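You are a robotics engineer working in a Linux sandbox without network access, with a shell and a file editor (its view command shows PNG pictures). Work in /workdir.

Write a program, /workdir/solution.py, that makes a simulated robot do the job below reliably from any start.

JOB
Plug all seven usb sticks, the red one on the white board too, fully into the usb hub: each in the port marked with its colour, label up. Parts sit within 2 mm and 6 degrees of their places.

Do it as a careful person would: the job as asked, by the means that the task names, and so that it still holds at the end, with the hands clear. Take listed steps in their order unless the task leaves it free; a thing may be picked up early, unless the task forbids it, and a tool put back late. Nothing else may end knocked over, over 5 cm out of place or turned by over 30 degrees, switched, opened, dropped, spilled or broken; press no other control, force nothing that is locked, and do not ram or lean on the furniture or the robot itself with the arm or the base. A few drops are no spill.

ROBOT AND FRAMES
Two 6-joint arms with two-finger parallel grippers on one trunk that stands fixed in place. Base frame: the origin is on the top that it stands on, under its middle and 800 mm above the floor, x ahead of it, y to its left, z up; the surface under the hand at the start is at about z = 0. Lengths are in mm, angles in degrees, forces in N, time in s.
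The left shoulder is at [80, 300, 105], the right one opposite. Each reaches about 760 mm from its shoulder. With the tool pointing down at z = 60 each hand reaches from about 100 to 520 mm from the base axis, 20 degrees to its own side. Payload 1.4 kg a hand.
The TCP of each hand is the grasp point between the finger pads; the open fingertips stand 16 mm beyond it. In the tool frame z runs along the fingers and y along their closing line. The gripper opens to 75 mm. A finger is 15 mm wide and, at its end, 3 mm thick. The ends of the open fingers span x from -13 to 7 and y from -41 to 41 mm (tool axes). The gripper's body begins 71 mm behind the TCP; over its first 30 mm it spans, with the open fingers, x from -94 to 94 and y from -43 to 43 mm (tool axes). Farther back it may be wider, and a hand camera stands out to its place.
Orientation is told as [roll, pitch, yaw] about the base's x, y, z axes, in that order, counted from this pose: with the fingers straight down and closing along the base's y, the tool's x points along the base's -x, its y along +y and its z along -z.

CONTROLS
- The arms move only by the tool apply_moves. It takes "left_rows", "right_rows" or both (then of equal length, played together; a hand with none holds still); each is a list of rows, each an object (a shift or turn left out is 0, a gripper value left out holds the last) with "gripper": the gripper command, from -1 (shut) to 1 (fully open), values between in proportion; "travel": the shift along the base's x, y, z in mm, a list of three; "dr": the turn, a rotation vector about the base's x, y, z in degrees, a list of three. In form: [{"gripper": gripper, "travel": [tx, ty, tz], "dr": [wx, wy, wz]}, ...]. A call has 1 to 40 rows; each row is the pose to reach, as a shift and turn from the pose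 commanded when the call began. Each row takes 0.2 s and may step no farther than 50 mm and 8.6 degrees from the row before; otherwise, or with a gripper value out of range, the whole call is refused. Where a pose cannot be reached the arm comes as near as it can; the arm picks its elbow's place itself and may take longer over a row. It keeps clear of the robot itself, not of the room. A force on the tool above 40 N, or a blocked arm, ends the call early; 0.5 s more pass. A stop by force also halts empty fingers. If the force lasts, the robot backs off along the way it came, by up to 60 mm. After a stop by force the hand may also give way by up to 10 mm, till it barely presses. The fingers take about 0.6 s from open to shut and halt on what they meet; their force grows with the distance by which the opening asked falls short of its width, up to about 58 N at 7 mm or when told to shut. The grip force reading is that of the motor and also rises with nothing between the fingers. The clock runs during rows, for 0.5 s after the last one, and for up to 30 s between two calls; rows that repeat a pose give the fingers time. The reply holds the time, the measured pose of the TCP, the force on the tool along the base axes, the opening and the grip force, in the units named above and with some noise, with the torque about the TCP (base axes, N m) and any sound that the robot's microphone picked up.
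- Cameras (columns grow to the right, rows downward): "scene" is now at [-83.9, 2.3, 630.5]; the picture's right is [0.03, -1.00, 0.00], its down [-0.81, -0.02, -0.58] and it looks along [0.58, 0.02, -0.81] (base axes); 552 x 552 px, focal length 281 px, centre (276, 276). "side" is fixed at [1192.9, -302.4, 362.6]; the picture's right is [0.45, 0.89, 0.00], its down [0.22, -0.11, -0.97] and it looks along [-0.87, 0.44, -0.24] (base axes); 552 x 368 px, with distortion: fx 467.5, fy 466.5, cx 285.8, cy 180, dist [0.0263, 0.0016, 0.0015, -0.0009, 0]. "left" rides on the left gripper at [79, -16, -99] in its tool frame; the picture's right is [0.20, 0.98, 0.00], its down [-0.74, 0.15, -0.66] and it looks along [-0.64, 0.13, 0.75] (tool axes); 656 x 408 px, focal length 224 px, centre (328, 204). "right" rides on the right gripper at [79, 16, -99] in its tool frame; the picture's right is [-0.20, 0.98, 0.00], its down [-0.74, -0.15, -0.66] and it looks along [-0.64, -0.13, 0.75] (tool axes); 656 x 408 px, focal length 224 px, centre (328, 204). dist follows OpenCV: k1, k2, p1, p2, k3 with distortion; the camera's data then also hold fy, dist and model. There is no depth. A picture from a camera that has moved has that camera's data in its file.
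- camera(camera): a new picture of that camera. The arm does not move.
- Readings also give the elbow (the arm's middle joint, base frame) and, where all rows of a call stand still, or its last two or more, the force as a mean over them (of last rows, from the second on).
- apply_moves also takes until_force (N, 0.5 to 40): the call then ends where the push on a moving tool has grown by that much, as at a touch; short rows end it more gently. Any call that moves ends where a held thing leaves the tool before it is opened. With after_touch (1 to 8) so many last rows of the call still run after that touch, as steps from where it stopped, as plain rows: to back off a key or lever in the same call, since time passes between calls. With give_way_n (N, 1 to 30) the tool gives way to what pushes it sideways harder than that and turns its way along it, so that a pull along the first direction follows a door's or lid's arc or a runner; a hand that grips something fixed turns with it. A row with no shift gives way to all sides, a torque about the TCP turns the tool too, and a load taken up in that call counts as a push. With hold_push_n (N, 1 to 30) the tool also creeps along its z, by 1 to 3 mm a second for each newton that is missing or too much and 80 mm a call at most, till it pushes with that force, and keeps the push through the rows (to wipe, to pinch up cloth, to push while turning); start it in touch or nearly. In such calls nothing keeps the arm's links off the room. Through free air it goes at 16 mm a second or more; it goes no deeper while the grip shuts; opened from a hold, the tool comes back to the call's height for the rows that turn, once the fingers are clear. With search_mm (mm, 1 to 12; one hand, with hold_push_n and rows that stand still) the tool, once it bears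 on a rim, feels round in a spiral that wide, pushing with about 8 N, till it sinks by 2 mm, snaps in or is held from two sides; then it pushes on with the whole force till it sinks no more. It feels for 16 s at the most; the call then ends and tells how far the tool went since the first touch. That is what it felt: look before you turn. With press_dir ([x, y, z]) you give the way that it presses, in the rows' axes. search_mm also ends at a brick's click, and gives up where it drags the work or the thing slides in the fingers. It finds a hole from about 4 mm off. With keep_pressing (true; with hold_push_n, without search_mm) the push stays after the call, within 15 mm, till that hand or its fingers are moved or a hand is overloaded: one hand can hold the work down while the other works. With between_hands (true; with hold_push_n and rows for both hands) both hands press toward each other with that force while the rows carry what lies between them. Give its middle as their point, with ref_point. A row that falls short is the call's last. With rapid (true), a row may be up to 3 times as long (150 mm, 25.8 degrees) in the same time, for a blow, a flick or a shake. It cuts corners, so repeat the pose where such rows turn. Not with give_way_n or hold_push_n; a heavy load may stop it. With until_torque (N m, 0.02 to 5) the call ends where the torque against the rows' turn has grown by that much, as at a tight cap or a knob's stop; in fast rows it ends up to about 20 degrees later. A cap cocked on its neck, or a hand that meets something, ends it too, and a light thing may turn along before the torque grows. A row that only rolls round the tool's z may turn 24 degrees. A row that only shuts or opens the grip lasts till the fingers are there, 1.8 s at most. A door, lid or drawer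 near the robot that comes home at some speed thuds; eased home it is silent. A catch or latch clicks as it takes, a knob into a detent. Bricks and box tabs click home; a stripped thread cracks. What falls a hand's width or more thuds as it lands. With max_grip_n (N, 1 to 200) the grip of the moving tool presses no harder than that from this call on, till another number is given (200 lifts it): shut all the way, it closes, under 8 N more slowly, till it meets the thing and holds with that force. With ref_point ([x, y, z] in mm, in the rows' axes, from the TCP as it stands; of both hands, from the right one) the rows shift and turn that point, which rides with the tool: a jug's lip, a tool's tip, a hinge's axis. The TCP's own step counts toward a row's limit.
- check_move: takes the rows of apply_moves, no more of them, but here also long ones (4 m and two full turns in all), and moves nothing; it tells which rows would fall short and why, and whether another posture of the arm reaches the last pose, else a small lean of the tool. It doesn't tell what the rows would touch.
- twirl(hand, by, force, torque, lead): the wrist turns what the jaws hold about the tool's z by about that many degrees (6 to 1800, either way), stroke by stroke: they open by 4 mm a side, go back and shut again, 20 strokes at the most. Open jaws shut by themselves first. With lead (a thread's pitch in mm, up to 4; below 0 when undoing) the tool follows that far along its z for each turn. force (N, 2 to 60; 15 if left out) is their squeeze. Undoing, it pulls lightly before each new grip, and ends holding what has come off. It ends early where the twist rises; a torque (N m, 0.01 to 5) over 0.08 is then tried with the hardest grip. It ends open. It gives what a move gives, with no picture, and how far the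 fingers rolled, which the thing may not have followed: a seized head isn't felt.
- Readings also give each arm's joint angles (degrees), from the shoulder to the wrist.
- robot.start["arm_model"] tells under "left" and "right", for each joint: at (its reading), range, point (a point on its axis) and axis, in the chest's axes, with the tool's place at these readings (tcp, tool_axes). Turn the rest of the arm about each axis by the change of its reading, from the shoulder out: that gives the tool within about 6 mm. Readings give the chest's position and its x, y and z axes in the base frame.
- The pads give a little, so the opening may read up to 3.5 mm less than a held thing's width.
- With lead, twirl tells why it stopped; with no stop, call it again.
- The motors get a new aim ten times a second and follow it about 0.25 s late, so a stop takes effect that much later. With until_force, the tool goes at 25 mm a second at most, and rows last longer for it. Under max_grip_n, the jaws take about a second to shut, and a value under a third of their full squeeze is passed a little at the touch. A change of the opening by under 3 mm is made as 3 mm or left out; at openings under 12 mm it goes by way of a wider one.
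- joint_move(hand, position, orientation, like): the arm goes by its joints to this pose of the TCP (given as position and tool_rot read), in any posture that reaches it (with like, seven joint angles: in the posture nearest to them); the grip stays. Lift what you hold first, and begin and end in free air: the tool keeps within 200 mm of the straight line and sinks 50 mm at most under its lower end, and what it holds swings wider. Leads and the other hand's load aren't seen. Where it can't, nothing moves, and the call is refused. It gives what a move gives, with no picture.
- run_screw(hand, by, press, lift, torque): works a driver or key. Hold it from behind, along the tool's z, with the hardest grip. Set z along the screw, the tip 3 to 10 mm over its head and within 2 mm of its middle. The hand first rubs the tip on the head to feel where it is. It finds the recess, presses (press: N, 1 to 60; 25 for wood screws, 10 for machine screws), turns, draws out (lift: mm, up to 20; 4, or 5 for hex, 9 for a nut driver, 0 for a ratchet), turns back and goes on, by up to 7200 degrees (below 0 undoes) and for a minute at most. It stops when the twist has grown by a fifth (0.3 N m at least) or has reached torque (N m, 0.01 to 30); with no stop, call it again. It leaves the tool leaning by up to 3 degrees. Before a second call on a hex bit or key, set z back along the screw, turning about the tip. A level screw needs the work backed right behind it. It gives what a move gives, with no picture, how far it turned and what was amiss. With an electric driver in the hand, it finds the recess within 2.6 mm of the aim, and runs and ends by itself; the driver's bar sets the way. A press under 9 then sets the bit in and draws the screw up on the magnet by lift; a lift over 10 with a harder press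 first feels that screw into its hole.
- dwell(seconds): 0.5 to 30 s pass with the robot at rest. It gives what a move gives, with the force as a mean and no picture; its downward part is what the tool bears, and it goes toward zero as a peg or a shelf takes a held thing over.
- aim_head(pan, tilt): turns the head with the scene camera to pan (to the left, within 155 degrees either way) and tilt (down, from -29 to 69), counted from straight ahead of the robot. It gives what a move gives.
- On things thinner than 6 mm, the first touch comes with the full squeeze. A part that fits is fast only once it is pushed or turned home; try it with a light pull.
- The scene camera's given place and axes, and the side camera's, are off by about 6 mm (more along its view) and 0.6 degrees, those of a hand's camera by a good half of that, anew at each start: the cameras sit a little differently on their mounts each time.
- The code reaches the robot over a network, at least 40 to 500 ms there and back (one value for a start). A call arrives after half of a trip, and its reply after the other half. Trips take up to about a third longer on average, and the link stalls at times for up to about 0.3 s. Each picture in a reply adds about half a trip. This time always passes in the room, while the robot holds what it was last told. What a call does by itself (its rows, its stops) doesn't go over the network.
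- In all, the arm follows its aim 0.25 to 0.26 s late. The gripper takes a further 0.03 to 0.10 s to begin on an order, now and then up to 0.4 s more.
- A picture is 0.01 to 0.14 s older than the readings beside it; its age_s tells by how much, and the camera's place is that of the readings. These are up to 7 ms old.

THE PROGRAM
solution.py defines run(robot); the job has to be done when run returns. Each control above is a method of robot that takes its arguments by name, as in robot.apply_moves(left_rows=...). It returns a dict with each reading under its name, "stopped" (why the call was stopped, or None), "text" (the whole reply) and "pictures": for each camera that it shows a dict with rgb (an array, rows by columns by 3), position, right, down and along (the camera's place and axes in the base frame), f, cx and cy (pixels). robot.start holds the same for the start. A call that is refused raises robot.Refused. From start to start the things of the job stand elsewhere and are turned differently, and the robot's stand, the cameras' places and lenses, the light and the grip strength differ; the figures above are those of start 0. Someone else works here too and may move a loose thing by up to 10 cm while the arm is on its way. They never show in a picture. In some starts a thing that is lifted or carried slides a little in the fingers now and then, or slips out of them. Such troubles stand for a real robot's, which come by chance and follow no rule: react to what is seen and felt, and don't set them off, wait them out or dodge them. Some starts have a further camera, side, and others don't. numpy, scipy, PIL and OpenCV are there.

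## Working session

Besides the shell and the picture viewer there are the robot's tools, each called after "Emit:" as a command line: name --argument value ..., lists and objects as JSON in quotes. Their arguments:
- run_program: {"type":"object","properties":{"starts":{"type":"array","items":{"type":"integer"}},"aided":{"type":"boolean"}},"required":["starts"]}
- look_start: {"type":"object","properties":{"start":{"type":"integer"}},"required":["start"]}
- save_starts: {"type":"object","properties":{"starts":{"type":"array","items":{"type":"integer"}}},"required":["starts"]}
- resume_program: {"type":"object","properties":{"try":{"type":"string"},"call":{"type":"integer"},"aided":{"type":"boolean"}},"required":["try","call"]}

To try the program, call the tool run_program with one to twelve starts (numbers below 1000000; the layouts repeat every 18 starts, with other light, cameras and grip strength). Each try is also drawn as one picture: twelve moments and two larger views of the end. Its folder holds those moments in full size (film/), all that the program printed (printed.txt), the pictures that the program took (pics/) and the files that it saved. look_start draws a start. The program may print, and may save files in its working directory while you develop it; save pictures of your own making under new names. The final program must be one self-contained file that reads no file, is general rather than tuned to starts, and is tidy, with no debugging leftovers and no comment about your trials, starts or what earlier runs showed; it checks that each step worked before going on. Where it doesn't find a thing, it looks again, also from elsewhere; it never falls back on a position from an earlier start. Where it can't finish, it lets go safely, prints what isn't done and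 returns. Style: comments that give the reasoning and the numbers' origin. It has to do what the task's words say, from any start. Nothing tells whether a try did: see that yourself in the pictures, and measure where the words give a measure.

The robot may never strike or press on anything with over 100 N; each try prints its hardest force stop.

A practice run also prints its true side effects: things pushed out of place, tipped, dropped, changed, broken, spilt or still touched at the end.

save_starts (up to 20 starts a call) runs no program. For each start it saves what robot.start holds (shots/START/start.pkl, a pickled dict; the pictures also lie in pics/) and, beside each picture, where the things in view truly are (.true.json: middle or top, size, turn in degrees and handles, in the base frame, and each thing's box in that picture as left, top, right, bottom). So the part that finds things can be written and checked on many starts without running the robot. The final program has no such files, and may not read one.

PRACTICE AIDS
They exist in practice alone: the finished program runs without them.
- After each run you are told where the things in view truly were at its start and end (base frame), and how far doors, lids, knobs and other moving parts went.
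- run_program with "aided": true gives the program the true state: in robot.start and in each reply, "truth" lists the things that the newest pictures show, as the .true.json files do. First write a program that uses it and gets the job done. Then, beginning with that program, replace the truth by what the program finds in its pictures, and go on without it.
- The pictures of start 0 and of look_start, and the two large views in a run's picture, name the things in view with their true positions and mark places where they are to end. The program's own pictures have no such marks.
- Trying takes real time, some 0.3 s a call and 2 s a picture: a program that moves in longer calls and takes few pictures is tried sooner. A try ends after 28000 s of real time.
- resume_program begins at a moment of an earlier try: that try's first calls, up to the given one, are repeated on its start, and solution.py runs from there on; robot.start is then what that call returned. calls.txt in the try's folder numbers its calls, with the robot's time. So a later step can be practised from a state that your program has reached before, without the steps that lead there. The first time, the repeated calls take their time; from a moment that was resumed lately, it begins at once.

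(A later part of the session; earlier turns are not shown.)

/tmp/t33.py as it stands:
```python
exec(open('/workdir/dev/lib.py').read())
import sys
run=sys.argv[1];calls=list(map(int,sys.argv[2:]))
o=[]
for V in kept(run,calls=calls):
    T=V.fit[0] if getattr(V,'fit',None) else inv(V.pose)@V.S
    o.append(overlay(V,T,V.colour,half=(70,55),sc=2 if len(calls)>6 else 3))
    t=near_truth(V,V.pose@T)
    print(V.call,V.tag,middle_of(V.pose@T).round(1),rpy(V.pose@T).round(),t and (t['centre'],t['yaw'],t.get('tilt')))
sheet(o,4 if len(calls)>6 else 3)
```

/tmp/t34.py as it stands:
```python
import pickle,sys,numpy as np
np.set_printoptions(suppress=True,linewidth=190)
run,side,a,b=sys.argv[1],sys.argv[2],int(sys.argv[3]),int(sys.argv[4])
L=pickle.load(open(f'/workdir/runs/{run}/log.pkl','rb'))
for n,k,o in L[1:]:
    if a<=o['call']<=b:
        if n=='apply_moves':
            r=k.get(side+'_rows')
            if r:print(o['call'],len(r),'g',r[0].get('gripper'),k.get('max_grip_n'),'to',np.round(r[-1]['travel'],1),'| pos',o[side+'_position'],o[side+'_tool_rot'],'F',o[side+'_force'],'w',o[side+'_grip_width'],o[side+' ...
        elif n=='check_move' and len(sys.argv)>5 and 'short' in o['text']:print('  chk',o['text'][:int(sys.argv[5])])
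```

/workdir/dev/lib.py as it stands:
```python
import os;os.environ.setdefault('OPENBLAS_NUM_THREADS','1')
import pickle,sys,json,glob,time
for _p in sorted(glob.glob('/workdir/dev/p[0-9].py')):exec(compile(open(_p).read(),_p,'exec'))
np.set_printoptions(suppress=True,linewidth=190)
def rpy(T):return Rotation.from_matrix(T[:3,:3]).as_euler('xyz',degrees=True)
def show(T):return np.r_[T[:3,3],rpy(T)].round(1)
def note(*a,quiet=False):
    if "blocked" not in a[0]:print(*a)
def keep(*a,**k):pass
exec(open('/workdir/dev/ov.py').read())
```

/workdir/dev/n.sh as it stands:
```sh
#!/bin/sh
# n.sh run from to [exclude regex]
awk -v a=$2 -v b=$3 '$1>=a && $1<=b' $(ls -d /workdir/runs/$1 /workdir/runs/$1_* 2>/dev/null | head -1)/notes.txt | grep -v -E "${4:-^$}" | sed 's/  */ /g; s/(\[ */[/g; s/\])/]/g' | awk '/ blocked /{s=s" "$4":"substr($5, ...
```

Emit:
run_program --starts '[146,157,140,129,133,134,136,141]' --aided true

```text
start 146: the program ran to its end; ended at 1138 s after 818 calls; force stops 0; side effects: none; picture: runs/026_start146/film.png
truly, at the start (base frame, mm): usb stick middle [621.0, 393.0, 17.0], turned -89.0 degrees; usb stick middle [317.0, 23.0, 4.0], turned -10.0 degrees; usb stick middle [81.0, -123.0, 4.0], turned 73.0 degrees; usb stick middle [159.0, -11.0, 4.0], turned 115.0 degrees; usb stick middle [137.0, -240.0, 4.0], turned 170.0 degrees; usb stick middle [420.0, -91.0, 4.0], turned 120.0 degrees; usb stick middle [424.0, 24.0, 4.0], turned -175.0 degrees; bench scale middle [375.0, -350.0, 9.0], turned -90.0 degrees; camera target plate middle [474.0, 314.0, 14.0], turned -91.0 degrees; crimp pin middle [354.0, 344.0, 3.0], turned -59.0 degrees; copier power key middle [540.0, -316.0, 46.0], slid to -0.0 (shut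 0.0, open 2.0); copier copy key middle [540.0, -360.0, 46.0], slid to -0.0 (shut 0.0, open 2.0); dowel pin middle [366.0, 141.0, 29.0], turned -90.0 degrees; bench scale tare button middle [289.0, -405.0, 19.0], slid to -0.0 (shut 0.0, open 2.0); copier check key middle [540.0, -400.0, 46.0], slid to -0.0 (shut 0.0, open 2.0); dowel pin middle [314.0, 141.0, 29.0], turned -90.0 degrees
truly, at the end (base frame, mm): usb stick middle [190.0, 370.0, 4.0], turned -96.0 degrees; usb stick middle [193.0, 272.0, 23.0], turned 180.0 degrees; usb stick middle [193.0, 226.0, 23.0], turned -180.0 degrees; usb stick middle [193.0, 180.0, 23.0], turned -180.0 degrees; usb stick middle [193.0, 134.0, 23.0], turned 180.0 degrees; usb stick middle [193.0, 87.0, 23.0], turned -179.0 degrees; usb stick middle [193.0, 42.0, 23.0], turned 180.0 degrees; bench scale middle [375.0, -350.0, 9.0], turned -90.0 degrees; bench scale tare button middle [289.0, -405.0, 19.0], slid to -0.0 (shut 0.0, open 2.0); crimp pin middle [354.0, 344.0, 3.0], turned -59.0 degrees; copier check key middle [540.0, -400.0, 46.0], slid to -0.0 (shut 0.0, open 2.0); red test lead middle [345.0, 544.0, 3.0]; copier copy key middle [540.0, -360.0, 46.0], slid to -0.0 (shut 0.0, open 2.0); copier erase key middle [540.0, -440.0, 46.0], slid to -0.0 (shut 0.0, open 2.0); steel parts dish middle [340.0, -540.0, 21.0], turned -90.0 degrees; camera target plate middle [474.0, 314.0, 14.0], turned -91.0 degrees
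truly, parts that move: copier power key slides from 0 (shut) to 2 (open) mm: -0 at the start, -0 to -0 on the way, -0 at the end; copier copy key slides from 0 (shut) to 2 (open) mm: -0 at the start, -0 to -0 on the way, -0 at the end; bench scale tare button slides from 0 (shut) to 2 (open) mm: -0 at the start, -0 to -0 on the way, -0 at the end; copier check key slides from 0 (shut) to 2 (open) mm: -0 at the start, -0 to -0 on the way, -0 at the end; copier erase key slides from 0 (shut) to 2 (open) mm: -0 at the start, -0 to -0 on the way, -0 at the end; pendant reverse key slides from 0 (shut) to 2 (open) mm: -0 at the start, -0 to -0 on the way, -0 at the end; pendant minus key slides from 0 (shut) to 2 (open) mm: -0 at the start, -0 to -0 on the way, -0 at the end; pendant power key slides from 0 (shut) to 2 (open) mm: -0 at the start, -0 to -0 on the way, -0 at the end
120 !! red left (0, 6, -43.5) red stopped in row 7 (left hand): the held thing left the tool; the commanded pose is now the 
128 !! lost red it is not where it seemed to be
160 !! lost red it is not where it seemed to be
189 !! lost red it is nowhere to be seen
220 !! lost red it is not where it seemed to be
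220 !! lost red it is nowhere to be seen
220 !! lost red it is nowhere to be seen
367 yellow in 11.0 right
398 !! lost red it is nowhere to be seen
398 !! lost red it is nowhere to be seen
398 !! lost red it is nowhere to be seen
Not plugged in: red
{'or': 12.5, 'wh': 11.9, 'gr': 12.6, 'bl': 12.4, 'ye': 12.0}
real 1765 cpu 197 sim 1138 loud 16

start 157: the program ran to its end; ended at 816 s after 537 calls; force stops 0; side effects: none; picture: runs/026_start157/film.png
truly, at the start (base frame, mm): usb stick middle [550.0, 373.0, 17.0], turned -86.0 degrees; usb stick middle [338.0, 163.0, 4.0], turned -177.0 degrees; usb stick middle [380.0, -285.0, 4.0], turned 152.0 degrees; usb stick middle [336.0, -161.0, 4.0], turned -124.0 degrees; usb stick middle [102.0, -62.0, 4.0], turned 90.0 degrees; usb stick middle [309.0, -80.0, 4.0], turned 68.0 degrees; usb stick middle [71.0, -163.0, 4.0], turned 158.0 degrees; camera target plate middle [408.0, 287.0, 14.0], turned -88.0 degrees; crimp pin middle [304.0, 244.0, 3.0], turned -59.0 degrees; copier power key middle [490.0, -416.0, 46.0], slid to -0.0 (shut 0.0, open 2.0); copier copy key middle [490.0, -460.0, 46.0], slid to -0.0 (shut 0.0, open 2.0); bench scale middle [325.0, -450.0, 9.0], turned -90.0 degrees; red test lead middle [295.0, 444.0, 3.0]; white plastic board middle [539.0, 429.0, 6.0], turned -87.0 degrees; copier check key middle [490.0, -500.0, 46.0], slid to -0.0 (shut 0.0, open 2.0); pendant reverse key middle [540.0, 117.0, 26.0], slid to -0.0 (shut 0.0, open 2.0)
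truly, at the end (base frame, mm): usb stick middle [143.0, 217.0, 23.0], turned -178.0 degrees; usb stick middle [143.0, 172.0, 23.0], turned 180.0 degrees; usb stick middle [143.0, 126.0, 23.0], turned -180.0 degrees; usb stick middle [143.0, 80.0, 23.0], turned 180.0 degrees; usb stick middle [143.0, 34.0, 23.0], turned -180.0 degrees; usb stick middle [143.0, -12.0, 23.0], turned 180.0 degrees; usb stick middle [143.0, -58.0, 23.0], turned 180.0 degrees; copier power key middle [490.0, -416.0, 46.0], slid to -0.0 (shut 0.0, open 2.0); bench scale middle [325.0, -450.0, 9.0], turned -90.0 degrees; copier copy key middle [490.0, -460.0, 46.0], slid to -0.0 (shut 0.0, open 2.0); red test lead middle [295.0, 444.0, 3.0]; copier check key middle [490.0, -500.0, 46.0], slid to -0.0 (shut 0.0, open 2.0); camera target plate middle [408.0, 287.0, 14.0], turned -88.0 degrees; stick copier middle [530.0, -480.0, 23.0], turned -90.0 degrees; bench scale tare button middle [239.0, -505.0, 19.0], slid to -0.0 (shut 0.0, open 2.0); white plastic board middle [539.0, 429.0, 6.0], turned -87.0 degrees
truly, parts that move: copier power key slides from 0 (shut) to 2 (open) mm: -0 at the start, -0 to -0 on the way, -0 at the end; copier copy key slides from 0 (shut) to 2 (open) mm: -0 at the start, -0 to -0 on the way, -0 at the end; copier check key slides from 0 (shut) to 2 (open) mm: -0 at the start, -0 to -0 on the way, -0 at the end; pendant reverse key slides from 0 (shut) to 2 (open) mm: -0 at the start, -0 to -0 on the way, -0 at the end; bench scale tare button slides from 0 (shut) to 2 (open) mm: -0 at the start, -0 to -0 on the way, -0 at the end; copier erase key slides from 0 (shut) to 2 (open) mm: -0 at the start, -0 to -0 on the way, -0 at the end; pendant minus key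 slides from 0 (shut) to 2 (open) mm: -0 at the start, -0 to -0 on the way, -0 at the end
30    cal skipped right -70.0 there is no way for the arm
All seven sticks are plugged in.
{'bl': 12.3, 're': 12.5, 'wh': 11.9, 'gr': 12.6, 'or': 12.6, 'ye': 12.3}
real 1375 cpu 153 sim 816 loud 1

start 140: the program ran to its end; ended at 1154 s after 800 calls; force stops 0; side effects: none; picture: runs/026_start140/film.png
truly, at the start (base frame, mm): usb stick middle [647.0, 389.0, 17.0], turned -91.0 degrees; usb stick middle [181.0, -177.0, 4.0], turned 43.0 degrees; usb stick middle [433.0, -155.0, 4.0], turned -98.0 degrees; usb stick middle [171.0, -86.0, 4.0], turned 70.0 degrees; usb stick middle [386.0, 258.0, 4.0], turned 25.0 degrees; usb stick middle [430.0, -12.0, 4.0], turned -19.0 degrees; usb stick middle [322.0, -92.0, 4.0], turned -123.0 degrees; bench scale middle [375.0, -350.0, 9.0], turned -90.0 degrees; crimp pin middle [354.0, 344.0, 3.0], turned -59.0 degrees; camera target plate middle [498.0, 316.0, 14.0], turned -93.0 degrees; copier power key middle [540.0, -316.0, 46.0], slid to -0.0 (shut 0.0, open 2.0); copier copy key middle [540.0, -360.0, 46.0], slid to -0.0 (shut 0.0, open 2.0); dowel pin middle [366.0, 141.0, 29.0], turned -90.0 degrees; bench scale tare button middle [289.0, -405.0, 19.0], slid to -0.0 (shut 0.0, open 2.0); dowel pin middle [314.0, 141.0, 29.0], turned -90.0 degrees; pin stand middle [340.0, 115.0, 9.0], turned -90.0 degrees
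truly, at the end (base frame, mm): usb stick middle [180.0, 310.0, 4.0], turned 179.0 degrees; usb stick middle [193.0, 272.0, 23.0], turned 180.0 degrees; usb stick middle [193.0, 226.0, 23.0], turned -180.0 degrees; usb stick middle [193.0, 180.0, 23.0], turned -179.0 degrees; usb stick middle [193.0, 134.0, 23.0], turned 179.0 degrees; usb stick middle [193.0, 88.0, 23.0], turned -180.0 degrees; usb stick middle [193.0, 42.0, 23.0], turned 180.0 degrees; bench scale middle [375.0, -350.0, 9.0], turned -90.0 degrees; bench scale tare button middle [289.0, -405.0, 19.0], slid to -0.0 (shut 0.0, open 2.0); crimp pin middle [354.0, 344.0, 3.0], turned -59.0 degrees; copier check key middle [540.0, -400.0, 46.0], slid to -0.0 (shut 0.0, open 2.0); red test lead middle [345.0, 544.0, 3.0]; copier erase key middle [540.0, -440.0, 46.0], slid to -0.0 (shut 0.0, open 2.0); copier copy key middle [540.0, -360.0, 46.0], slid to -0.0 (shut 0.0, open 2.0); steel parts dish middle [340.0, -540.0, 21.0], turned -90.0 degrees; copier power key middle [540.0, -316.0, 46.0], slid to -0.0 (shut 0.0, open 2.0)
truly, parts that move: copier power key slides from 0 (shut) to 2 (open) mm: -0 at the start, -0 to -0 on the way, -0 at the end; copier copy key slides from 0 (shut) to 2 (open) mm: -0 at the start, -0 to -0 on the way, -0 at the end; bench scale tare button slides from 0 (shut) to 2 (open) mm: -0 at the start, -0 to -0 on the way, -0 at the end; copier check key slides from 0 (shut) to 2 (open) mm: -0 at the start, -0 to -0 on the way, -0 at the end; copier erase key slides from 0 (shut) to 2 (open) mm: -0 at the start, -0 to -0 on the way, -0 at the end; pendant minus key slides from 0 (shut) to 2 (open) mm: -0 at the start, -0 to -0 on the way, -0 at the end; pendant reverse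 key slides from 0 (shut) to 2 (open) mm: -0 at the start, -0 to -0 on the way, -0 at the end; pendant run key slides from 0 (shut) to 2 (open) mm: -0 at the start, -0 to -0 on the way, -0 at the end
105    !! push stopped in row 11 (left hand): the held thing left the tool; the commanded pose is now the measured one
109 red in None left
110    ?? off left [-18.7  -1.4  10.4  -2.3   4.4   2.5]
111 !! lost red there is no way to take it to its port
138 !! lost red there is no way to take it to its port
165 !! lost red there is no way to take it to its port
192 !! lost red there is no way to take it to its port
192 !! lost red it is nowhere to be seen
192 !! lost red it is nowhere to be seen
422 !! lost red it is nowhere to be seen
422 !! lost red it is nowhere to be seen
Not plugged in: red
{'wh': 11.3, 'gr': 12.4, 'or': 12.4, 'bl': 11.4, 'ye': 12.0}
real 1766 cpu 197 sim 1154 loud 17

start 129: the program ran to its end; ended at 1011 s after 597 calls; force stops 0; side effects: none; picture: runs/026_start129/film.png
truly, at the start (base frame, mm): usb stick middle [668.0, 342.0, 17.0], turned -96.0 degrees; usb stick middle [316.0, -120.0, 4.0], turned -136.0 degrees; usb stick middle [455.0, -117.0, 4.0], turned -48.0 degrees; usb stick middle [386.0, -219.0, 4.0], turned 21.0 degrees; usb stick middle [461.0, -26.0, 4.0], turned -71.0 degrees; usb stick middle [176.0, -145.0, 4.0], turned -39.0 degrees; usb stick middle [449.0, -251.0, 4.0], turned 74.0 degrees; crimp pin middle [404.0, 294.0, 3.0], turned -59.0 degrees; bench scale middle [425.0, -400.0, 9.0], turned -90.0 degrees; camera target plate middle [514.0, 281.0, 14.0], turned -98.0 degrees; bench scale tare button middle [339.0, -455.0, 19.0], slid to -0.0 (shut 0.0, open 2.0); copier power key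 middle [590.0, -366.0, 46.0], slid to -0.0 (shut 0.0, open 2.0); dowel pin middle [416.0, 91.0, 29.0], turned -90.0 degrees; dowel pin middle [364.0, 91.0, 29.0], turned -90.0 degrees; red test lead middle [395.0, 494.0, 3.0]; copier copy key middle [590.0, -410.0, 46.0], slid to -0.0 (shut 0.0, open 2.0)
truly, at the end (base frame, mm): usb stick middle [243.0, 268.0, 23.0], turned -180.0 degrees; usb stick middle [243.0, 222.0, 23.0], turned -180.0 degrees; usb stick middle [243.0, 176.0, 23.0], turned -180.0 degrees; usb stick middle [243.0, 130.0, 23.0], turned 180.0 degrees; usb stick middle [243.0, 84.0, 23.0], turned -179.0 degrees; usb stick middle [243.0, 38.0, 23.0], turned -179.0 degrees; usb stick middle [243.0, -8.0, 23.0], turned -180.0 degrees; bench scale tare button middle [339.0, -455.0, 19.0], slid to -0.0 (shut 0.0, open 2.0); bench scale middle [425.0, -400.0, 9.0], turned -90.0 degrees; red test lead middle [395.0, 494.0, 3.0]; crimp pin middle [404.0, 294.0, 3.0], turned -59.0 degrees; steel parts dish middle [390.0, -590.0, 21.0], turned -90.0 degrees; copier copy key middle [590.0, -410.0, 46.0], slid to -0.0 (shut 0.0, open 2.0); copier power key middle [590.0, -366.0, 46.0], slid to -0.0 (shut 0.0, open 2.0); copier check key middle [590.0, -450.0, 46.0], slid to -0.0 (shut 0.0, open 2.0); camera target plate middle [514.0, 281.0, 14.0], turned -98.0 degrees
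truly, parts that move: bench scale tare button slides from 0 (shut) to 2 (open) mm: -0 at the start, -0 to -0 on the way, -0 at the end; copier power key slides from 0 (shut) to 2 (open) mm: -0 at the start, -0 to -0 on the way, -0 at the end; copier copy key slides from 0 (shut) to 2 (open) mm: -0 at the start, -0 to -0 on the way, -0 at the end; copier check key slides from 0 (shut) to 2 (open) mm: -0 at the start, -0 to -0 on the way, -0 at the end; copier erase key slides from 0 (shut) to 2 (open) mm: -0 at the start, -0 to -0 on the way, -0 at the end; pendant reverse key slides from 0 (shut) to 2 (open) mm: -0 at the start, -0 to -0 on the way, -0 at the end; pendant stop key slides from 0 (shut) to 2 (open) mm: -0 at the start, -0 to -0 on the way, -0 at the end; pendant minus key slides from 0 (shut) to 2 (open) mm: -0 at the start, -0 to -0 on the way, -0 at the end
217 !! orange left (0, -8, 0) orange stopped in row 5 (left hand): the held thing left the tool; the commanded pose is now t
310 !! blue right (0, -8, 0) blue it is no longer under the hand
All seven sticks are plugged in.
{'re': 12.4, 'wh': 11.6, 'gr': 12.3, 'or': 11.8, 'bl': 11.5, 'ye': 12.1}
real 1541 cpu 151 sim 1010 loud 2

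start 133: the program ran to its end; ended at 1130 s after 620 calls; force stops 0; side effects: none; picture: runs/026_start133/film.png
truly, at the start (base frame, mm): usb stick middle [657.0, 352.0, 17.0], turned -88.0 degrees; usb stick middle [429.0, -154.0, 4.0], turned 151.0 degrees; usb stick middle [436.0, -249.0, 4.0], turned -97.0 degrees; usb stick middle [140.0, -51.0, 4.0], turned 167.0 degrees; usb stick middle [282.0, -271.0, 4.0], turned -78.0 degrees; usb stick middle [404.0, -35.0, 4.0], turned -20.0 degrees; usb stick middle [378.0, 167.0, 4.0], turned -105.0 degrees; crimp pin middle [404.0, 294.0, 3.0], turned -59.0 degrees; bench scale middle [425.0, -400.0, 9.0], turned -90.0 degrees; camera target plate middle [512.0, 271.0, 14.0], turned -90.0 degrees; bench scale tare button middle [339.0, -455.0, 19.0], slid to -0.0 (shut 0.0, open 2.0); copier power key middle [590.0, -366.0, 46.0], slid to -0.0 (shut 0.0, open 2.0); dowel pin middle [416.0, 91.0, 29.0], turned -90.0 degrees; dowel pin middle [364.0, 91.0, 29.0], turned -90.0 degrees; red test lead middle [395.0, 494.0, 3.0]; copier copy key middle [590.0, -410.0, 46.0], slid to -0.0 (shut 0.0, open 2.0)
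truly, at the end (base frame, mm): usb stick middle [243.0, 268.0, 23.0], turned -180.0 degrees; usb stick middle [243.0, 222.0, 23.0], turned 180.0 degrees; usb stick middle [243.0, 176.0, 23.0], turned -180.0 degrees; usb stick middle [243.0, 130.0, 23.0], turned -180.0 degrees; usb stick middle [243.0, 84.0, 23.0], turned -180.0 degrees; usb stick middle [243.0, 38.0, 23.0], turned -180.0 degrees; usb stick middle [243.0, -8.0, 23.0], turned 180.0 degrees; bench scale tare button middle [339.0, -455.0, 19.0], slid to -0.0 (shut 0.0, open 2.0); bench scale middle [425.0, -400.0, 9.0], turned -90.0 degrees; red test lead middle [395.0, 494.0, 3.0]; crimp pin middle [404.0, 294.0, 3.0], turned -59.0 degrees; steel parts dish middle [390.0, -590.0, 21.0], turned -90.0 degrees; camera target plate middle [512.0, 271.0, 14.0], turned -90.0 degrees; copier copy key middle [590.0, -410.0, 46.0], slid to -0.0 (shut 0.0, open 2.0); copier check key middle [590.0, -450.0, 46.0], slid to -0.0 (shut 0.0, open 2.0); copier power key middle [590.0, -366.0, 46.0], slid to -0.0 (shut 0.0, open 2.0)
truly, parts that move: bench scale tare button slides from 0 (shut) to 2 (open) mm: -0 at the start, -0 to -0 on the way, -0 at the end; copier power key slides from 0 (shut) to 2 (open) mm: -0 at the start, -0 to -0 on the way, -0 at the end; copier copy key slides from 0 (shut) to 2 (open) mm: -0 at the start, -0 to -0 on the way, -0 at the end; copier check key slides from 0 (shut) to 2 (open) mm: -0 at the start, -0 to -0 on the way, -0 at the end; pendant reverse key slides from 0 (shut) to 2 (open) mm: -0 at the start, -0 to -0 on the way, -0 at the end; pendant stop key slides from 0 (shut) to 2 (open) mm: -0 at the start, -0 to -0 on the way, -0 at the end; pendant run key slides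 from 0 (shut) to 2 (open) mm: -0 at the start, -0 to -0 on the way, -0 at the end; pendant power key slides from 0 (shut) to 2 (open) mm: -0 at the start, -0 to -0 on the way, -0 at the end
All seven sticks are plugged in.
{'or': 12.4, 're': 11.9, 'wh': 11.8, 'gr': 12.4, 'bl': 12.2, 'ye': 12.1}
real 1690 cpu 152 sim 1129 loud 0

start 134: the program ran to its end; ended at 1036 s after 576 calls; force stops 0; side effects: none; picture: runs/026_start134/film.png
truly, at the start (base frame, mm): usb stick middle [605.0, 352.0, 17.0], turned -87.0 degrees; usb stick middle [343.0, -131.0, 4.0], turned -83.0 degrees; usb stick middle [185.0, -241.0, 4.0], turned 65.0 degrees; usb stick middle [330.0, -242.0, 4.0], turned 158.0 degrees; usb stick middle [413.0, -107.0, 4.0], turned 57.0 degrees; usb stick middle [228.0, -154.0, 4.0], turned -128.0 degrees; usb stick middle [427.0, -36.0, 4.0], turned -17.0 degrees; crimp pin middle [354.0, 294.0, 3.0], turned -59.0 degrees; camera target plate middle [462.0, 267.0, 14.0], turned -89.0 degrees; bench scale middle [375.0, -400.0, 9.0], turned -90.0 degrees; copier power key middle [540.0, -366.0, 46.0], slid to -0.0 (shut 0.0, open 2.0); copier copy key middle [540.0, -410.0, 46.0], slid to -0.0 (shut 0.0, open 2.0); bench scale tare button middle [289.0, -455.0, 19.0], slid to -0.0 (shut 0.0, open 2.0); copier check key middle [540.0, -450.0, 46.0], slid to -0.0 (shut 0.0, open 2.0); dowel pin middle [366.0, 91.0, 29.0], turned -90.0 degrees; red test lead middle [345.0, 494.0, 3.0]
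truly, at the end (base frame, mm): usb stick middle [193.0, 268.0, 23.0], turned -180.0 degrees; usb stick middle [193.0, 222.0, 23.0], turned -180.0 degrees; usb stick middle [193.0, 176.0, 23.0], turned 180.0 degrees; usb stick middle [193.0, 130.0, 23.0], turned -180.0 degrees; usb stick middle [193.0, 84.0, 23.0], turned 180.0 degrees; usb stick middle [193.0, 38.0, 23.0], turned -179.0 degrees; usb stick middle [193.0, -8.0, 23.0], turned 180.0 degrees; bench scale middle [375.0, -400.0, 9.0], turned -90.0 degrees; bench scale tare button middle [289.0, -455.0, 19.0], slid to -0.0 (shut 0.0, open 2.0); red test lead middle [345.0, 494.0, 3.0]; crimp pin middle [354.0, 294.0, 3.0], turned -59.0 degrees; camera target plate middle [462.0, 267.0, 14.0], turned -89.0 degrees; copier copy key middle [540.0, -410.0, 46.0], slid to -0.0 (shut 0.0, open 2.0); copier check key middle [540.0, -450.0, 46.0], slid to -0.0 (shut 0.0, open 2.0); copier power key middle [540.0, -366.0, 46.0], slid to -0.0 (shut 0.0, open 2.0); steel parts dish middle [340.0, -590.0, 21.0], turned -90.0 degrees
truly, parts that move: copier power key slides from 0 (shut) to 2 (open) mm: -0 at the start, -0 to -0 on the way, -0 at the end; copier copy key slides from 0 (shut) to 2 (open) mm: -0 at the start, -0 to -0 on the way, -0 at the end; bench scale tare button slides from 0 (shut) to 2 (open) mm: -0 at the start, -0 to -0 on the way, -0 at the end; copier check key slides from 0 (shut) to 2 (open) mm: -0 at the start, -0 to -0 on the way, -0 at the end; copier erase key slides from 0 (shut) to 2 (open) mm: -0 at the start, -0 to -0 on the way, -0 at the end; pendant reverse key slides from 0 (shut) to 2 (open) mm: -0 at the start, -0 to -0 on the way, -0 at the end; pendant minus key slides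 from 0 (shut) to 2 (open) mm: -0 at the start, -0 to -0 on the way, -0 at the end; pendant stop key slides from 0 (shut) to 2 (open) mm: -0 at the start, -0 to -0 on the way, -0 at the end
67 !! red left (-90, -28, 0) 121 it is no longer under the hand
91   load red 0.59 ((0.52), True) ((0.52), ([ 0.7,  0.5, -2.8,  2.5, -0.7, -1.3]))
All seven sticks are plugged in.
{'re': 12.0, 'wh': 11.9, 'gr': 13.3, 'or': 12.7, 'bl': 12.3, 'ye': 12.3}
real 1580 cpu 156 sim 1035 loud 2

start 136: the program ran to its end; ended at 749 s after 515 calls; force stops 0; side effects: none; picture: runs/026_start136/film.png
truly, at the start (base frame, mm): usb stick middle [684.0, 312.0, 17.0], turned -88.0 degrees; usb stick middle [192.0, -146.0, 4.0], turned 175.0 degrees; usb stick middle [454.0, -291.0, 4.0], turned 15.0 degrees; usb stick middle [394.0, 185.0, 4.0], turned 138.0 degrees; usb stick middle [473.0, -217.0, 4.0], turned -130.0 degrees; usb stick middle [403.0, -159.0, 4.0], turned 38.0 degrees; usb stick middle [492.0, -99.0, 4.0], turned 130.0 degrees; crimp pin middle [404.0, 244.0, 3.0], turned -59.0 degrees; camera target plate middle [539.0, 230.0, 14.0], turned -90.0 degrees; red test lead middle [395.0, 444.0, 3.0]; bench scale middle [425.0, -450.0, 9.0], turned -90.0 degrees; bench scale tare button middle [339.0, -505.0, 19.0], slid to -0.0 (shut 0.0, open 2.0); dowel pin middle [416.0, 41.0, 29.0], turned -90.0 degrees; dowel pin middle [364.0, 41.0, 29.0], turned -90.0 degrees; pin stand middle [390.0, 15.0, 9.0], turned -90.0 degrees; dowel pin middle [416.0, -11.0, 29.0], turned -90.0 degrees
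truly, at the end (base frame, mm): usb stick middle [243.0, 218.0, 23.0], turned -180.0 degrees; usb stick middle [243.0, 172.0, 23.0], turned 180.0 degrees; usb stick middle [243.0, 126.0, 23.0], turned 180.0 degrees; usb stick middle [243.0, 80.0, 23.0], turned -180.0 degrees; usb stick middle [243.0, 34.0, 23.0], turned -179.0 degrees; usb stick middle [243.0, -12.0, 23.0], turned 180.0 degrees; usb stick middle [243.0, -58.0, 23.0], turned -180.0 degrees; red test lead middle [395.0, 444.0, 3.0]; bench scale middle [425.0, -450.0, 9.0], turned -90.0 degrees; bench scale tare button middle [339.0, -505.0, 19.0], slid to -0.0 (shut 0.0, open 2.0); crimp pin middle [404.0, 244.0, 3.0], turned -59.0 degrees; copier power key middle [590.0, -416.0, 46.0], slid to -0.0 (shut 0.0, open 2.0); steel parts dish middle [390.0, -640.0, 21.0], turned -90.0 degrees; copier check key middle [590.0, -500.0, 46.0], slid to -0.0 (shut 0.0, open 2.0); camera target plate middle [539.0, 230.0, 14.0], turned -90.0 degrees; copier erase key middle [590.0, -540.0, 46.0], slid to -0.0 (shut 0.0, open 2.0)
truly, parts that move: bench scale tare button slides from 0 (shut) to 2 (open) mm: -0 at the start, -0 to -0 on the way, -0 at the end; copier power key slides from 0 (shut) to 2 (open) mm: -0 at the start, -0 to -0 on the way, -0 at the end; copier copy key slides from 0 (shut) to 2 (open) mm: -0 at the start, -0 to -0 on the way, -0 at the end; pendant reverse key slides from 0 (shut) to 2 (open) mm: -0 at the start, -0 to -0 on the way, -0 at the end; pendant minus key slides from 0 (shut) to 2 (open) mm: -0 at the start, -0 to -0 on the way, -0 at the end; pendant stop key slides from 0 (shut) to 2 (open) mm: -0 at the start, -0 to -0 on the way, -0 at the end; pendant run key slides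 from 0 (shut) to 2 (open) mm: -0 at the start, -0 to -0 on the way, -0 at the end; pendant power key slides from 0 (shut) to 2 (open) mm: -0 at the start, -0 to -0 on the way, -0 at the end
All seven sticks are plugged in.
{'re': 11.8, 'wh': 11.7, 'gr': 12.6, 'or': 12.5, 'bl': 12.5, 'ye': 12.3}
real 1222 cpu 146 sim 749 loud 0

start 141: the program ran to its end; ended at 1126 s after 599 calls; force stops 0; side effects: none; picture: runs/026_start141/film.png
truly, at the start (base frame, mm): usb stick middle [649.0, 385.0, 17.0], turned -93.0 degrees; usb stick middle [351.0, -196.0, 4.0], turned -89.0 degrees; usb stick middle [120.0, 28.0, 4.0], turned 91.0 degrees; usb stick middle [417.0, -30.0, 4.0], turned 178.0 degrees; usb stick middle [176.0, -165.0, 4.0], turned -55.0 degrees; usb stick middle [478.0, -50.0, 4.0], turned 82.0 degrees; usb stick middle [412.0, -174.0, 4.0], turned -177.0 degrees; crimp pin middle [404.0, 294.0, 3.0], turned -59.0 degrees; camera target plate middle [497.0, 318.0, 14.0], turned -95.0 degrees; bench scale middle [425.0, -400.0, 9.0], turned -90.0 degrees; bench scale tare button middle [339.0, -455.0, 19.0], slid to -0.0 (shut 0.0, open 2.0); copier power key middle [590.0, -366.0, 46.0], slid to -0.0 (shut 0.0, open 2.0); dowel pin middle [416.0, 91.0, 29.0], turned -90.0 degrees; dowel pin middle [364.0, 91.0, 29.0], turned -90.0 degrees; red test lead middle [395.0, 494.0, 3.0]; copier copy key middle [590.0, -410.0, 46.0], slid to -0.0 (shut 0.0, open 2.0)
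truly, at the end (base frame, mm): usb stick middle [243.0, 268.0, 23.0], turned -180.0 degrees; usb stick middle [243.0, 222.0, 23.0], turned 180.0 degrees; usb stick middle [243.0, 176.0, 23.0], turned -180.0 degrees; usb stick middle [243.0, 130.0, 23.0], turned 180.0 degrees; usb stick middle [243.0, 84.0, 23.0], turned -180.0 degrees; usb stick middle [243.0, 38.0, 23.0], turned -179.0 degrees; usb stick middle [243.0, -8.0, 23.0], turned -180.0 degrees; bench scale tare button middle [339.0, -455.0, 19.0], slid to -0.0 (shut 0.0, open 2.0); bench scale middle [425.0, -400.0, 9.0], turned -90.0 degrees; crimp pin middle [404.0, 294.0, 3.0], turned -59.0 degrees; red test lead middle [395.0, 494.0, 3.0]; camera target plate middle [497.0, 318.0, 14.0], turned -95.0 degrees; steel parts dish middle [390.0, -590.0, 21.0], turned -90.0 degrees; copier copy key middle [590.0, -410.0, 46.0], slid to -0.0 (shut 0.0, open 2.0); copier check key middle [590.0, -450.0, 46.0], slid to -0.0 (shut 0.0, open 2.0); copier power key middle [590.0, -366.0, 46.0], slid to -0.0 (shut 0.0, open 2.0)
truly, parts that move: bench scale tare button slides from 0 (shut) to 2 (open) mm: -0 at the start, -0 to -0 on the way, -0 at the end; copier power key slides from 0 (shut) to 2 (open) mm: -0 at the start, -0 to -0 on the way, -0 at the end; copier copy key slides from 0 (shut) to 2 (open) mm: -0 at the start, -0 to -0 on the way, -0 at the end; copier check key slides from 0 (shut) to 2 (open) mm: -0 at the start, -0 to -0 on the way, -0 at the end; copier erase key slides from 0 (shut) to 2 (open) mm: -0 at the start, -0 to -0 on the way, -0 at the end; pendant reverse key slides from 0 (shut) to 2 (open) mm: -0 at the start, -0 to -0 on the way, -0 at the end; pendant stop key slides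 from 0 (shut) to 2 (open) mm: -0 at the start, -0 to -0 on the way, -0 at the end; pendant minus key slides from 0 (shut) to 2 (open) mm: -0 at the start, -0 to -0 on the way, -0 at the end
160   swept white [ 0.3  0.2 -0.6] [ 0.2 -0.1 -1. ] [-3.8  0.2 -1.2]
168   swept white [ 1.   0.8 -1. ] [ 0.2  0.2 -0.6] [-4.  -0.4 -0.8]
169 !! white left (0, -8, 0) white the plug does not find the port
286 !! yellow left (0, -28, 0) yellow the hand does not get to its place
292    ?? off left [14.3 -7.8  4.3 -2.3 -3.2  0.9]
All seven sticks are plugged in.
{'re': 11.9, 'wh': 11.2, 'gr': 12.6, 'or': 12.4, 'bl': 13.4, 'ye': 14.0}
real 1654 cpu 149 sim 1125 loud 5
```

```bash
cd /workdir; W=160 dev/n.sh 026_start146 105 128 "leads|BLOCK|blocked| hub"; python3 /tmp/t34.py 026_start146 left 111 121 | cut -c1-170; W=160 dev/n.sh 026_start140 88 111 "leads|BLOCK|blocked| hub"; python3 /tmp/t34.py 026_start140 left 91 107 | cut -c1-170
```

```text
 106 332 plan [('left', (0, 6, -43.5), 'red')]
 109 342 inspect red 0.77 ((0.39), [-0.5, 0.7, -0.9, -0.1, 0.3, 0.1])
 109 342 red left (0, 6, -43.5) to red
 111 345 inspect red 0.75 ((0.58), [-0.8, -1.3, 0. , 0.3, 0.7, -0.5])
 117 355 grasp [ 0.3 1.7 0. -0.3 0.1 0.1] 19.0 [ 0.3 -0.7 0.3]
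 120 367 !! red left (0, 6, -43.5) red stopped in row 7 (left hand): the held thing left the tool; the commanded pose is now the measured one
 122 369 plan [('left', (90, 6, 0), [-144.0, -150.0], ('left', (0, -8, 0), [-126.0, 45.0], ('left', (0, 6, -43.5), 'red')]
 125 382 spot red 0.67 [19. 41. -1.] 85 ((-0.0), (0.61), 'red', 0.56)
 125 382 plan [('left', (0, -8, 0), [-126.0, 45.0], ('left', (0, 6, -43.5), 'red')]
 128 392 spot red 0.62 [ 0. 1. -0.] -2 ((-0.0), (0.66), 'red', 0.52)
 128 392 !! lost red it is not where it seemed to be
112 9 g None None to [  9.7 -14.4 -17.9] | pos [204.6, 33.7, 51.6] [-42.4, 5.1, 41.9] F [-0.8, 0.7, -0.1] w 29.8 0.1  
113 1 g -1.0 5 to [0. 0. 0.] | pos [205.1, 32.8, 53.3] [-42.9, 5.0, 41.9] F [0.5, 1.2, -0.9] w 19.5 6.2  
114 1 g -1.0 13 to [0. 0. 0.] | pos [205.3, 32.9, 53.3] [-42.9, 5.0, 41.9] F [0.2, -0.5, -0.9] w 19.5 9.7  
115 1 g -1.0 20 to [0. 0. 0.] | pos [205.4, 32.9, 53.4] [-42.9, 5.0, 41.9] F [-0.4, -0.3, 0.0] w 19.0 18.8  
116 1 g -1.0 27 to [0. 0. 0.] | pos [205.0, 32.7, 53.3] [-42.9, 5.0, 41.9] F [0.9, -0.1, -0.3] w 19.0 26.2  
117 1 g -1.0 36 to [0. 0. 0.] | pos [205.3, 32.9, 53.3] [-42.9, 5.0, 41.9] F [0.3, -0.7, 0.3] w 19.0 31.6  
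118 3 g None None to [-0.3 -0.3 15.7] | pos [204.2, 34.1, 65.5] [-42.6, 5.0, 41.9] F [1.0, -0.4, 0.0] w 19.0 31.3  
119 40 g None None to [ 93.2 509.3  42.5] | pos [298.5, 541.7, 110.7] [3.2, -1.9, -8.8] F [-0.6, -0.3, 0.0] w 19.0 30.9  
120 13 g None None to [-142.7 -227.3  -17.7] | pos [172.2, 341.0, 94.4] [-33.4, 4.0, -1.8] F [2.0, 0.3, -0.8] w 0.0 2.3 stopped in row 7 (left hand):  
121 1 g -0.28 None to [0. 0. 0.] | pos [172.3, 341.0, 94.4] [-33.3, 4.0, -1.9] F [0.1, -0.2, 0.7] w 27.0 0.0  
 92 296 grasp [ 0. -0.1 -0.9 0.2 0.1 -0.2] 19.5 [0.3 1.3 0.9]
 97 310 load red 0.66 ((0.56), False) ((0.55), [0.1, -0.2, 0.1, -0.4, 0.4, -0.2])
 101 318 load red 0.69 None ((0.45), [-0.1, -0.5, -0.5, -0.2, 2.1, -1.3])
 101 318 touch red [ 0.4 4.9 -1.3] [-0. 4.9 -1.1 -0.1 2.6 -1.3] grip [-0.5 -1.1 -0.8 -0.7 2.7 -1.8] [-1.5 0.4 -0.6]
 101 318 dropped rows [ 3 9 15 21 27] of 36
 102 321 ?? left ["left hand out of reach, approached as far as the arm can: row 3 (row 3: the arm would meet the robot's body; short by 3.0 mm and 0"]
 103 321 load red 0.71 None ((0.46), [0. , -0. , -0. , -0.2, 0.2, -0.1])
 103 321 swept red [-0.3 1.4 -0.1] [ 0.1 1.7 -0. ] [-1.2 1.7 -0.6]
 104 324 drawn back [-0.5 1.9 0.1]
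 105 327 !! push stopped in row 11 (left hand): the held thing left the tool; the commanded pose is now the measured one
 106 329 pushed red 18.0 [10. 4.4 1.9] [-1.6 1.8 5.3]
 109 332 depth red 0.12 2 ((0.89), [4.6, 0.3, 1.1, 0.2, -15.5, 0.2])
 109 332 red in None left
 110 342 ?? off left [-18.7 -1.4 10.4 -2.3 4.4 2.5]
 111 343 !! lost red there is no way to take it to its port
91 1 g -1.0 27 to [0. 0. 0.] | pos [203.9, 30.6, 58.5] [-38.5, 5.5, 40.9] F [-1.3, -0.4, 0.7] w 19.5 25.4  
92 1 g -1.0 36 to [0. 0. 0.] | pos [203.7, 30.5, 58.6] [-38.5, 5.5, 40.9] F [0.3, 1.3, 0.9] w 19.5 30.9  
93 3 g None None to [-0.3  0.3 16.2] | pos [203.9, 31.2, 70.6] [-38.3, 5.5, 40.9] F [-0.2, 0.1, -1.8] w 19.5 30.6  
94 40 g None None to [ 62.9 441.5  26.9] | pos [268.6, 475.3, 99.5] [-8.5, -2.2, -7.3] F [3.3, 2.7, 0.1] w 19.5 30.9  
95 11 g None None to [-110.1 -153.4   -6.5] | pos [157.7, 319.2, 93.9] [-36.9, 4.6, -2.5] F [-0.2, -0.8, 1.6] w 19.5 30.4  
96 2 g None None to [ -1.6  -0.2 -21.3] | pos [155.1, 319.5, 73.4] [-38.8, 5.5, -3.7] F [-0.2, -0.3, 1.7] w 19.5 31.0  
98 5 g None None to [ -2.9   5.6 -41. ] | pos [155.0, 324.5, 33.6] [-38.0, 4.7, -3.4] F [-0.2, -0.2, 0.4] w 19.5 30.5  
99 6 g None None to [3.  2.  0.1] | pos [156.7, 326.3, 31.8] [-37.8, 5.0, -3.3] F [-0.2, 0.2, -0.3] w 19.5 30.7  
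100 10 g None None to [16.8  2.7 -3.1] | pos [162.1, 326.8, 31.1] [-37.7, 5.2, -3.1] F [-1.5, 0.4, -0.6] w 19.5 30.7  
102 31 g None None to [ 6.9 -4.1 -2.6] | pos [161.6, 322.3, 29.9] [-36.9, 2.9, -1.9] F [-1.2, 1.7, -0.6] w 19.5 31.0  REACH
104 8 g None None to [-6.1 -1.5  0.7] | pos [161.4, 322.6, 29.6] [-37.1, 2.4, -1.7] F [0.0, 0.8, -0.8] w 19.5 31.0  
105 27 g None None to [19.8  1.5 -0.8] | pos [157.1, 324.6, 38.8] [-37.4, 8.0, -2.7] F [0.2, 0.5, 0.3] w 0.3 0.0 stopped in row 11 (left hand): 
106 3 g None None to [-0.5 -2.4 -9.2] | pos [171.8, 325.5, 27.8] [-36.5, -1.7, -0.4] F [-1.6, 1.8, 5.3] w 0.3 1.2  
107 1 g -0.28 None to [0. 0. 0.] | pos [169.9, 324.2, 28.9] [-36.7, -1.0, -0.5] F [-0.9, -0.2, -0.4] w 27.3 0.1  
```

```bash
cd /workdir; W=150 dev/n.sh 026_start141 133 169 "leads|BLOCK|blocked|plan|drawn"; python3 /tmp/t33.py 026_start141 141 145 147 153 155 168;  cp /tmp/m.png /tmp/m1.png; python3 /tmp/t33.py 026_start146 125 128 160; python3 -c "
import cv2,numpy as np
a,b=cv2.imread('/tmp/m1.png'),cv2.imread('/tmp/m.png');w=max(a.shape[1],b.shape[1]);cv2.imwrite('/tmp/m.png',cv2.resize(np.vstack([np.pad(i,((0,0),(0,w-i.shape[1]),(0,0))) for i in(a,b)]),None,fx=.8,fy=.8))"
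```

```text
 136 480 grasp [ 0.1 -0.2 -0.2 0.2 0. -0.1] 18.7 [0.3 0.4 1.2]
 140 491 load white 0.62 None ((0.67), [-0.2, 0.3, -0.4, 0.9, 1. , 0.6])
 140 491 hub (2.0, [0.6, 1.2, 1.4], [0.2, -0.1, 0.1])
 144 500 load white 0.64 None ((0.65), [-0. , -0.2, -0.1, -2.2, 0.2, -0.2])
 144 500 hub (1.4, [0.3, 1.6, 1.1], [0.4, -0.2, 0.1])
 144 500 touch white [ 0.9 -3.4 -0.4] [ 0. -3.5 0. -2.7 1.3 0.1] grip [-0.9 -0. -0.1 -2. 1.7 0.6] [-0.9 0.7 -0.3]
 146 510 load white 0.66 None ((0.61), [0. , -0.2, -0. , -1.5, -0.1, -0. ])
 146 510 hub (1.3, [1.2, 2.6, 1.2], [0.5, -0.4, 0.2])
 146 510 swept white [ 0.6 0.3 -0.8] [-0.3 -0.8 -0.9] [-2.9 -1.4 0.5]
 150 520 load white 0.66 None ((0.62), [0. , -0.2, 0. , -1.4, -0.1, -0.3])
 150 520 hub (1.3, [0.6, 1.6, 1. ], [0.4, -0.2, 0.1])
 150 520 touch white [-0.1 -4.9 -0.3] [ 0. -5. -0.3 -2.2 -0. -0.4] grip [-0.7 -0.3 -0.1 -4. 1.5 0.3] [-3. 0.5 -0.2]
 153 535 load white 0.66 None ((0.62), [0.1, -0.2, 0.2, -0.9, -0.4, -0.2])
 153 535 hub (1.2, [1.1, 2.3, 1.1], [0.4, -0.3, 0.2])
 153 535 swept white [1.3 0.3 0.3] [ 0.9 -0.6 0.5] [-3.9 -0.3 2. ]
 157 545 load white 0.67 None ((0.62), [0. , -0.1, 0.1, -0.7, -0.2, -0.1])
 157 545 hub (1.2, [0.9, 1.8, 1.1], [0.4, -0.2, 0.2])
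 157 545 touch white [ 0.1 -4.3 -0.7] [ 0. -4.3 -0.6 -0.7 0.1 -0.2] grip [-0.8 -0.5 0. -5.1 1.3 0.2] [-2.9 0.3 -0.6]
 160 562 load white 0.66 None ((0.61), [0. , -0. , -0. , -0.3, 0. , -0. ])
 160 562 hub (1.2, [0.9, 2.1, 1.5], [0.5, -0.3, 0.2])
 160 562 swept white [ 0.3 0.2 -0.6] [ 0.2 -0.1 -1. ] [-3.8 0.2 -1.2]
 164 573 load white 0.67 None ((0.61), [-0. , -0. , -0.1, -0.3, 0.2, 0. ])
 164 573 hub (1.3, [0.7, 1.7, 1.4], [0.3, -0.3, 0.2])
 164 573 touch white [-0. -3.5 -1.5] [ 0. -3.5 -1.5 0.2 0.9 0. ] grip [-0.7 -0.5 -0.1 -5.5 1.5 0.1] [-2.4 0. -0.7]
 168 594 load white 0.67 None ((0.6), [0. , -0.1, 0.1, -0.5, -0.4, -0.2])
 168 594 hub (1.3, [1.6, 2.2, 1.2], [0.5, -0.3, 0.2])
 168 594 swept white [ 1. 0.8 -1. ] [ 0.2 0.2 -0.6] [-4. -0.4 -0.8]
 169 599 !! white left (0, -8, 0) white the plug does not find the port
153 load [226.6 230.2  24.5] [-1. -0.  3.] ([232.0, 222.0, 22.0], -180.0, 4)
168 load [226.3 230.8  23.7] [-0.  0.  3.] ([232.0, 223.0, 22.0], -180.0, 6)
125 spot [180.6 343.9   4. ] [ 0.  0. -1.] ([190.0, 370.0, 4.0], -96.0, 180)
128 spot [199.1 389.2  -4.1] [ 0.  0. 83.] ([190.0, 370.0, 4.0], -96.0, 180)
160 spot [187.  332.6   4. ] [  0.   0. -90.] ([190.0, 370.0, 4.0], -96.0, 180)
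```

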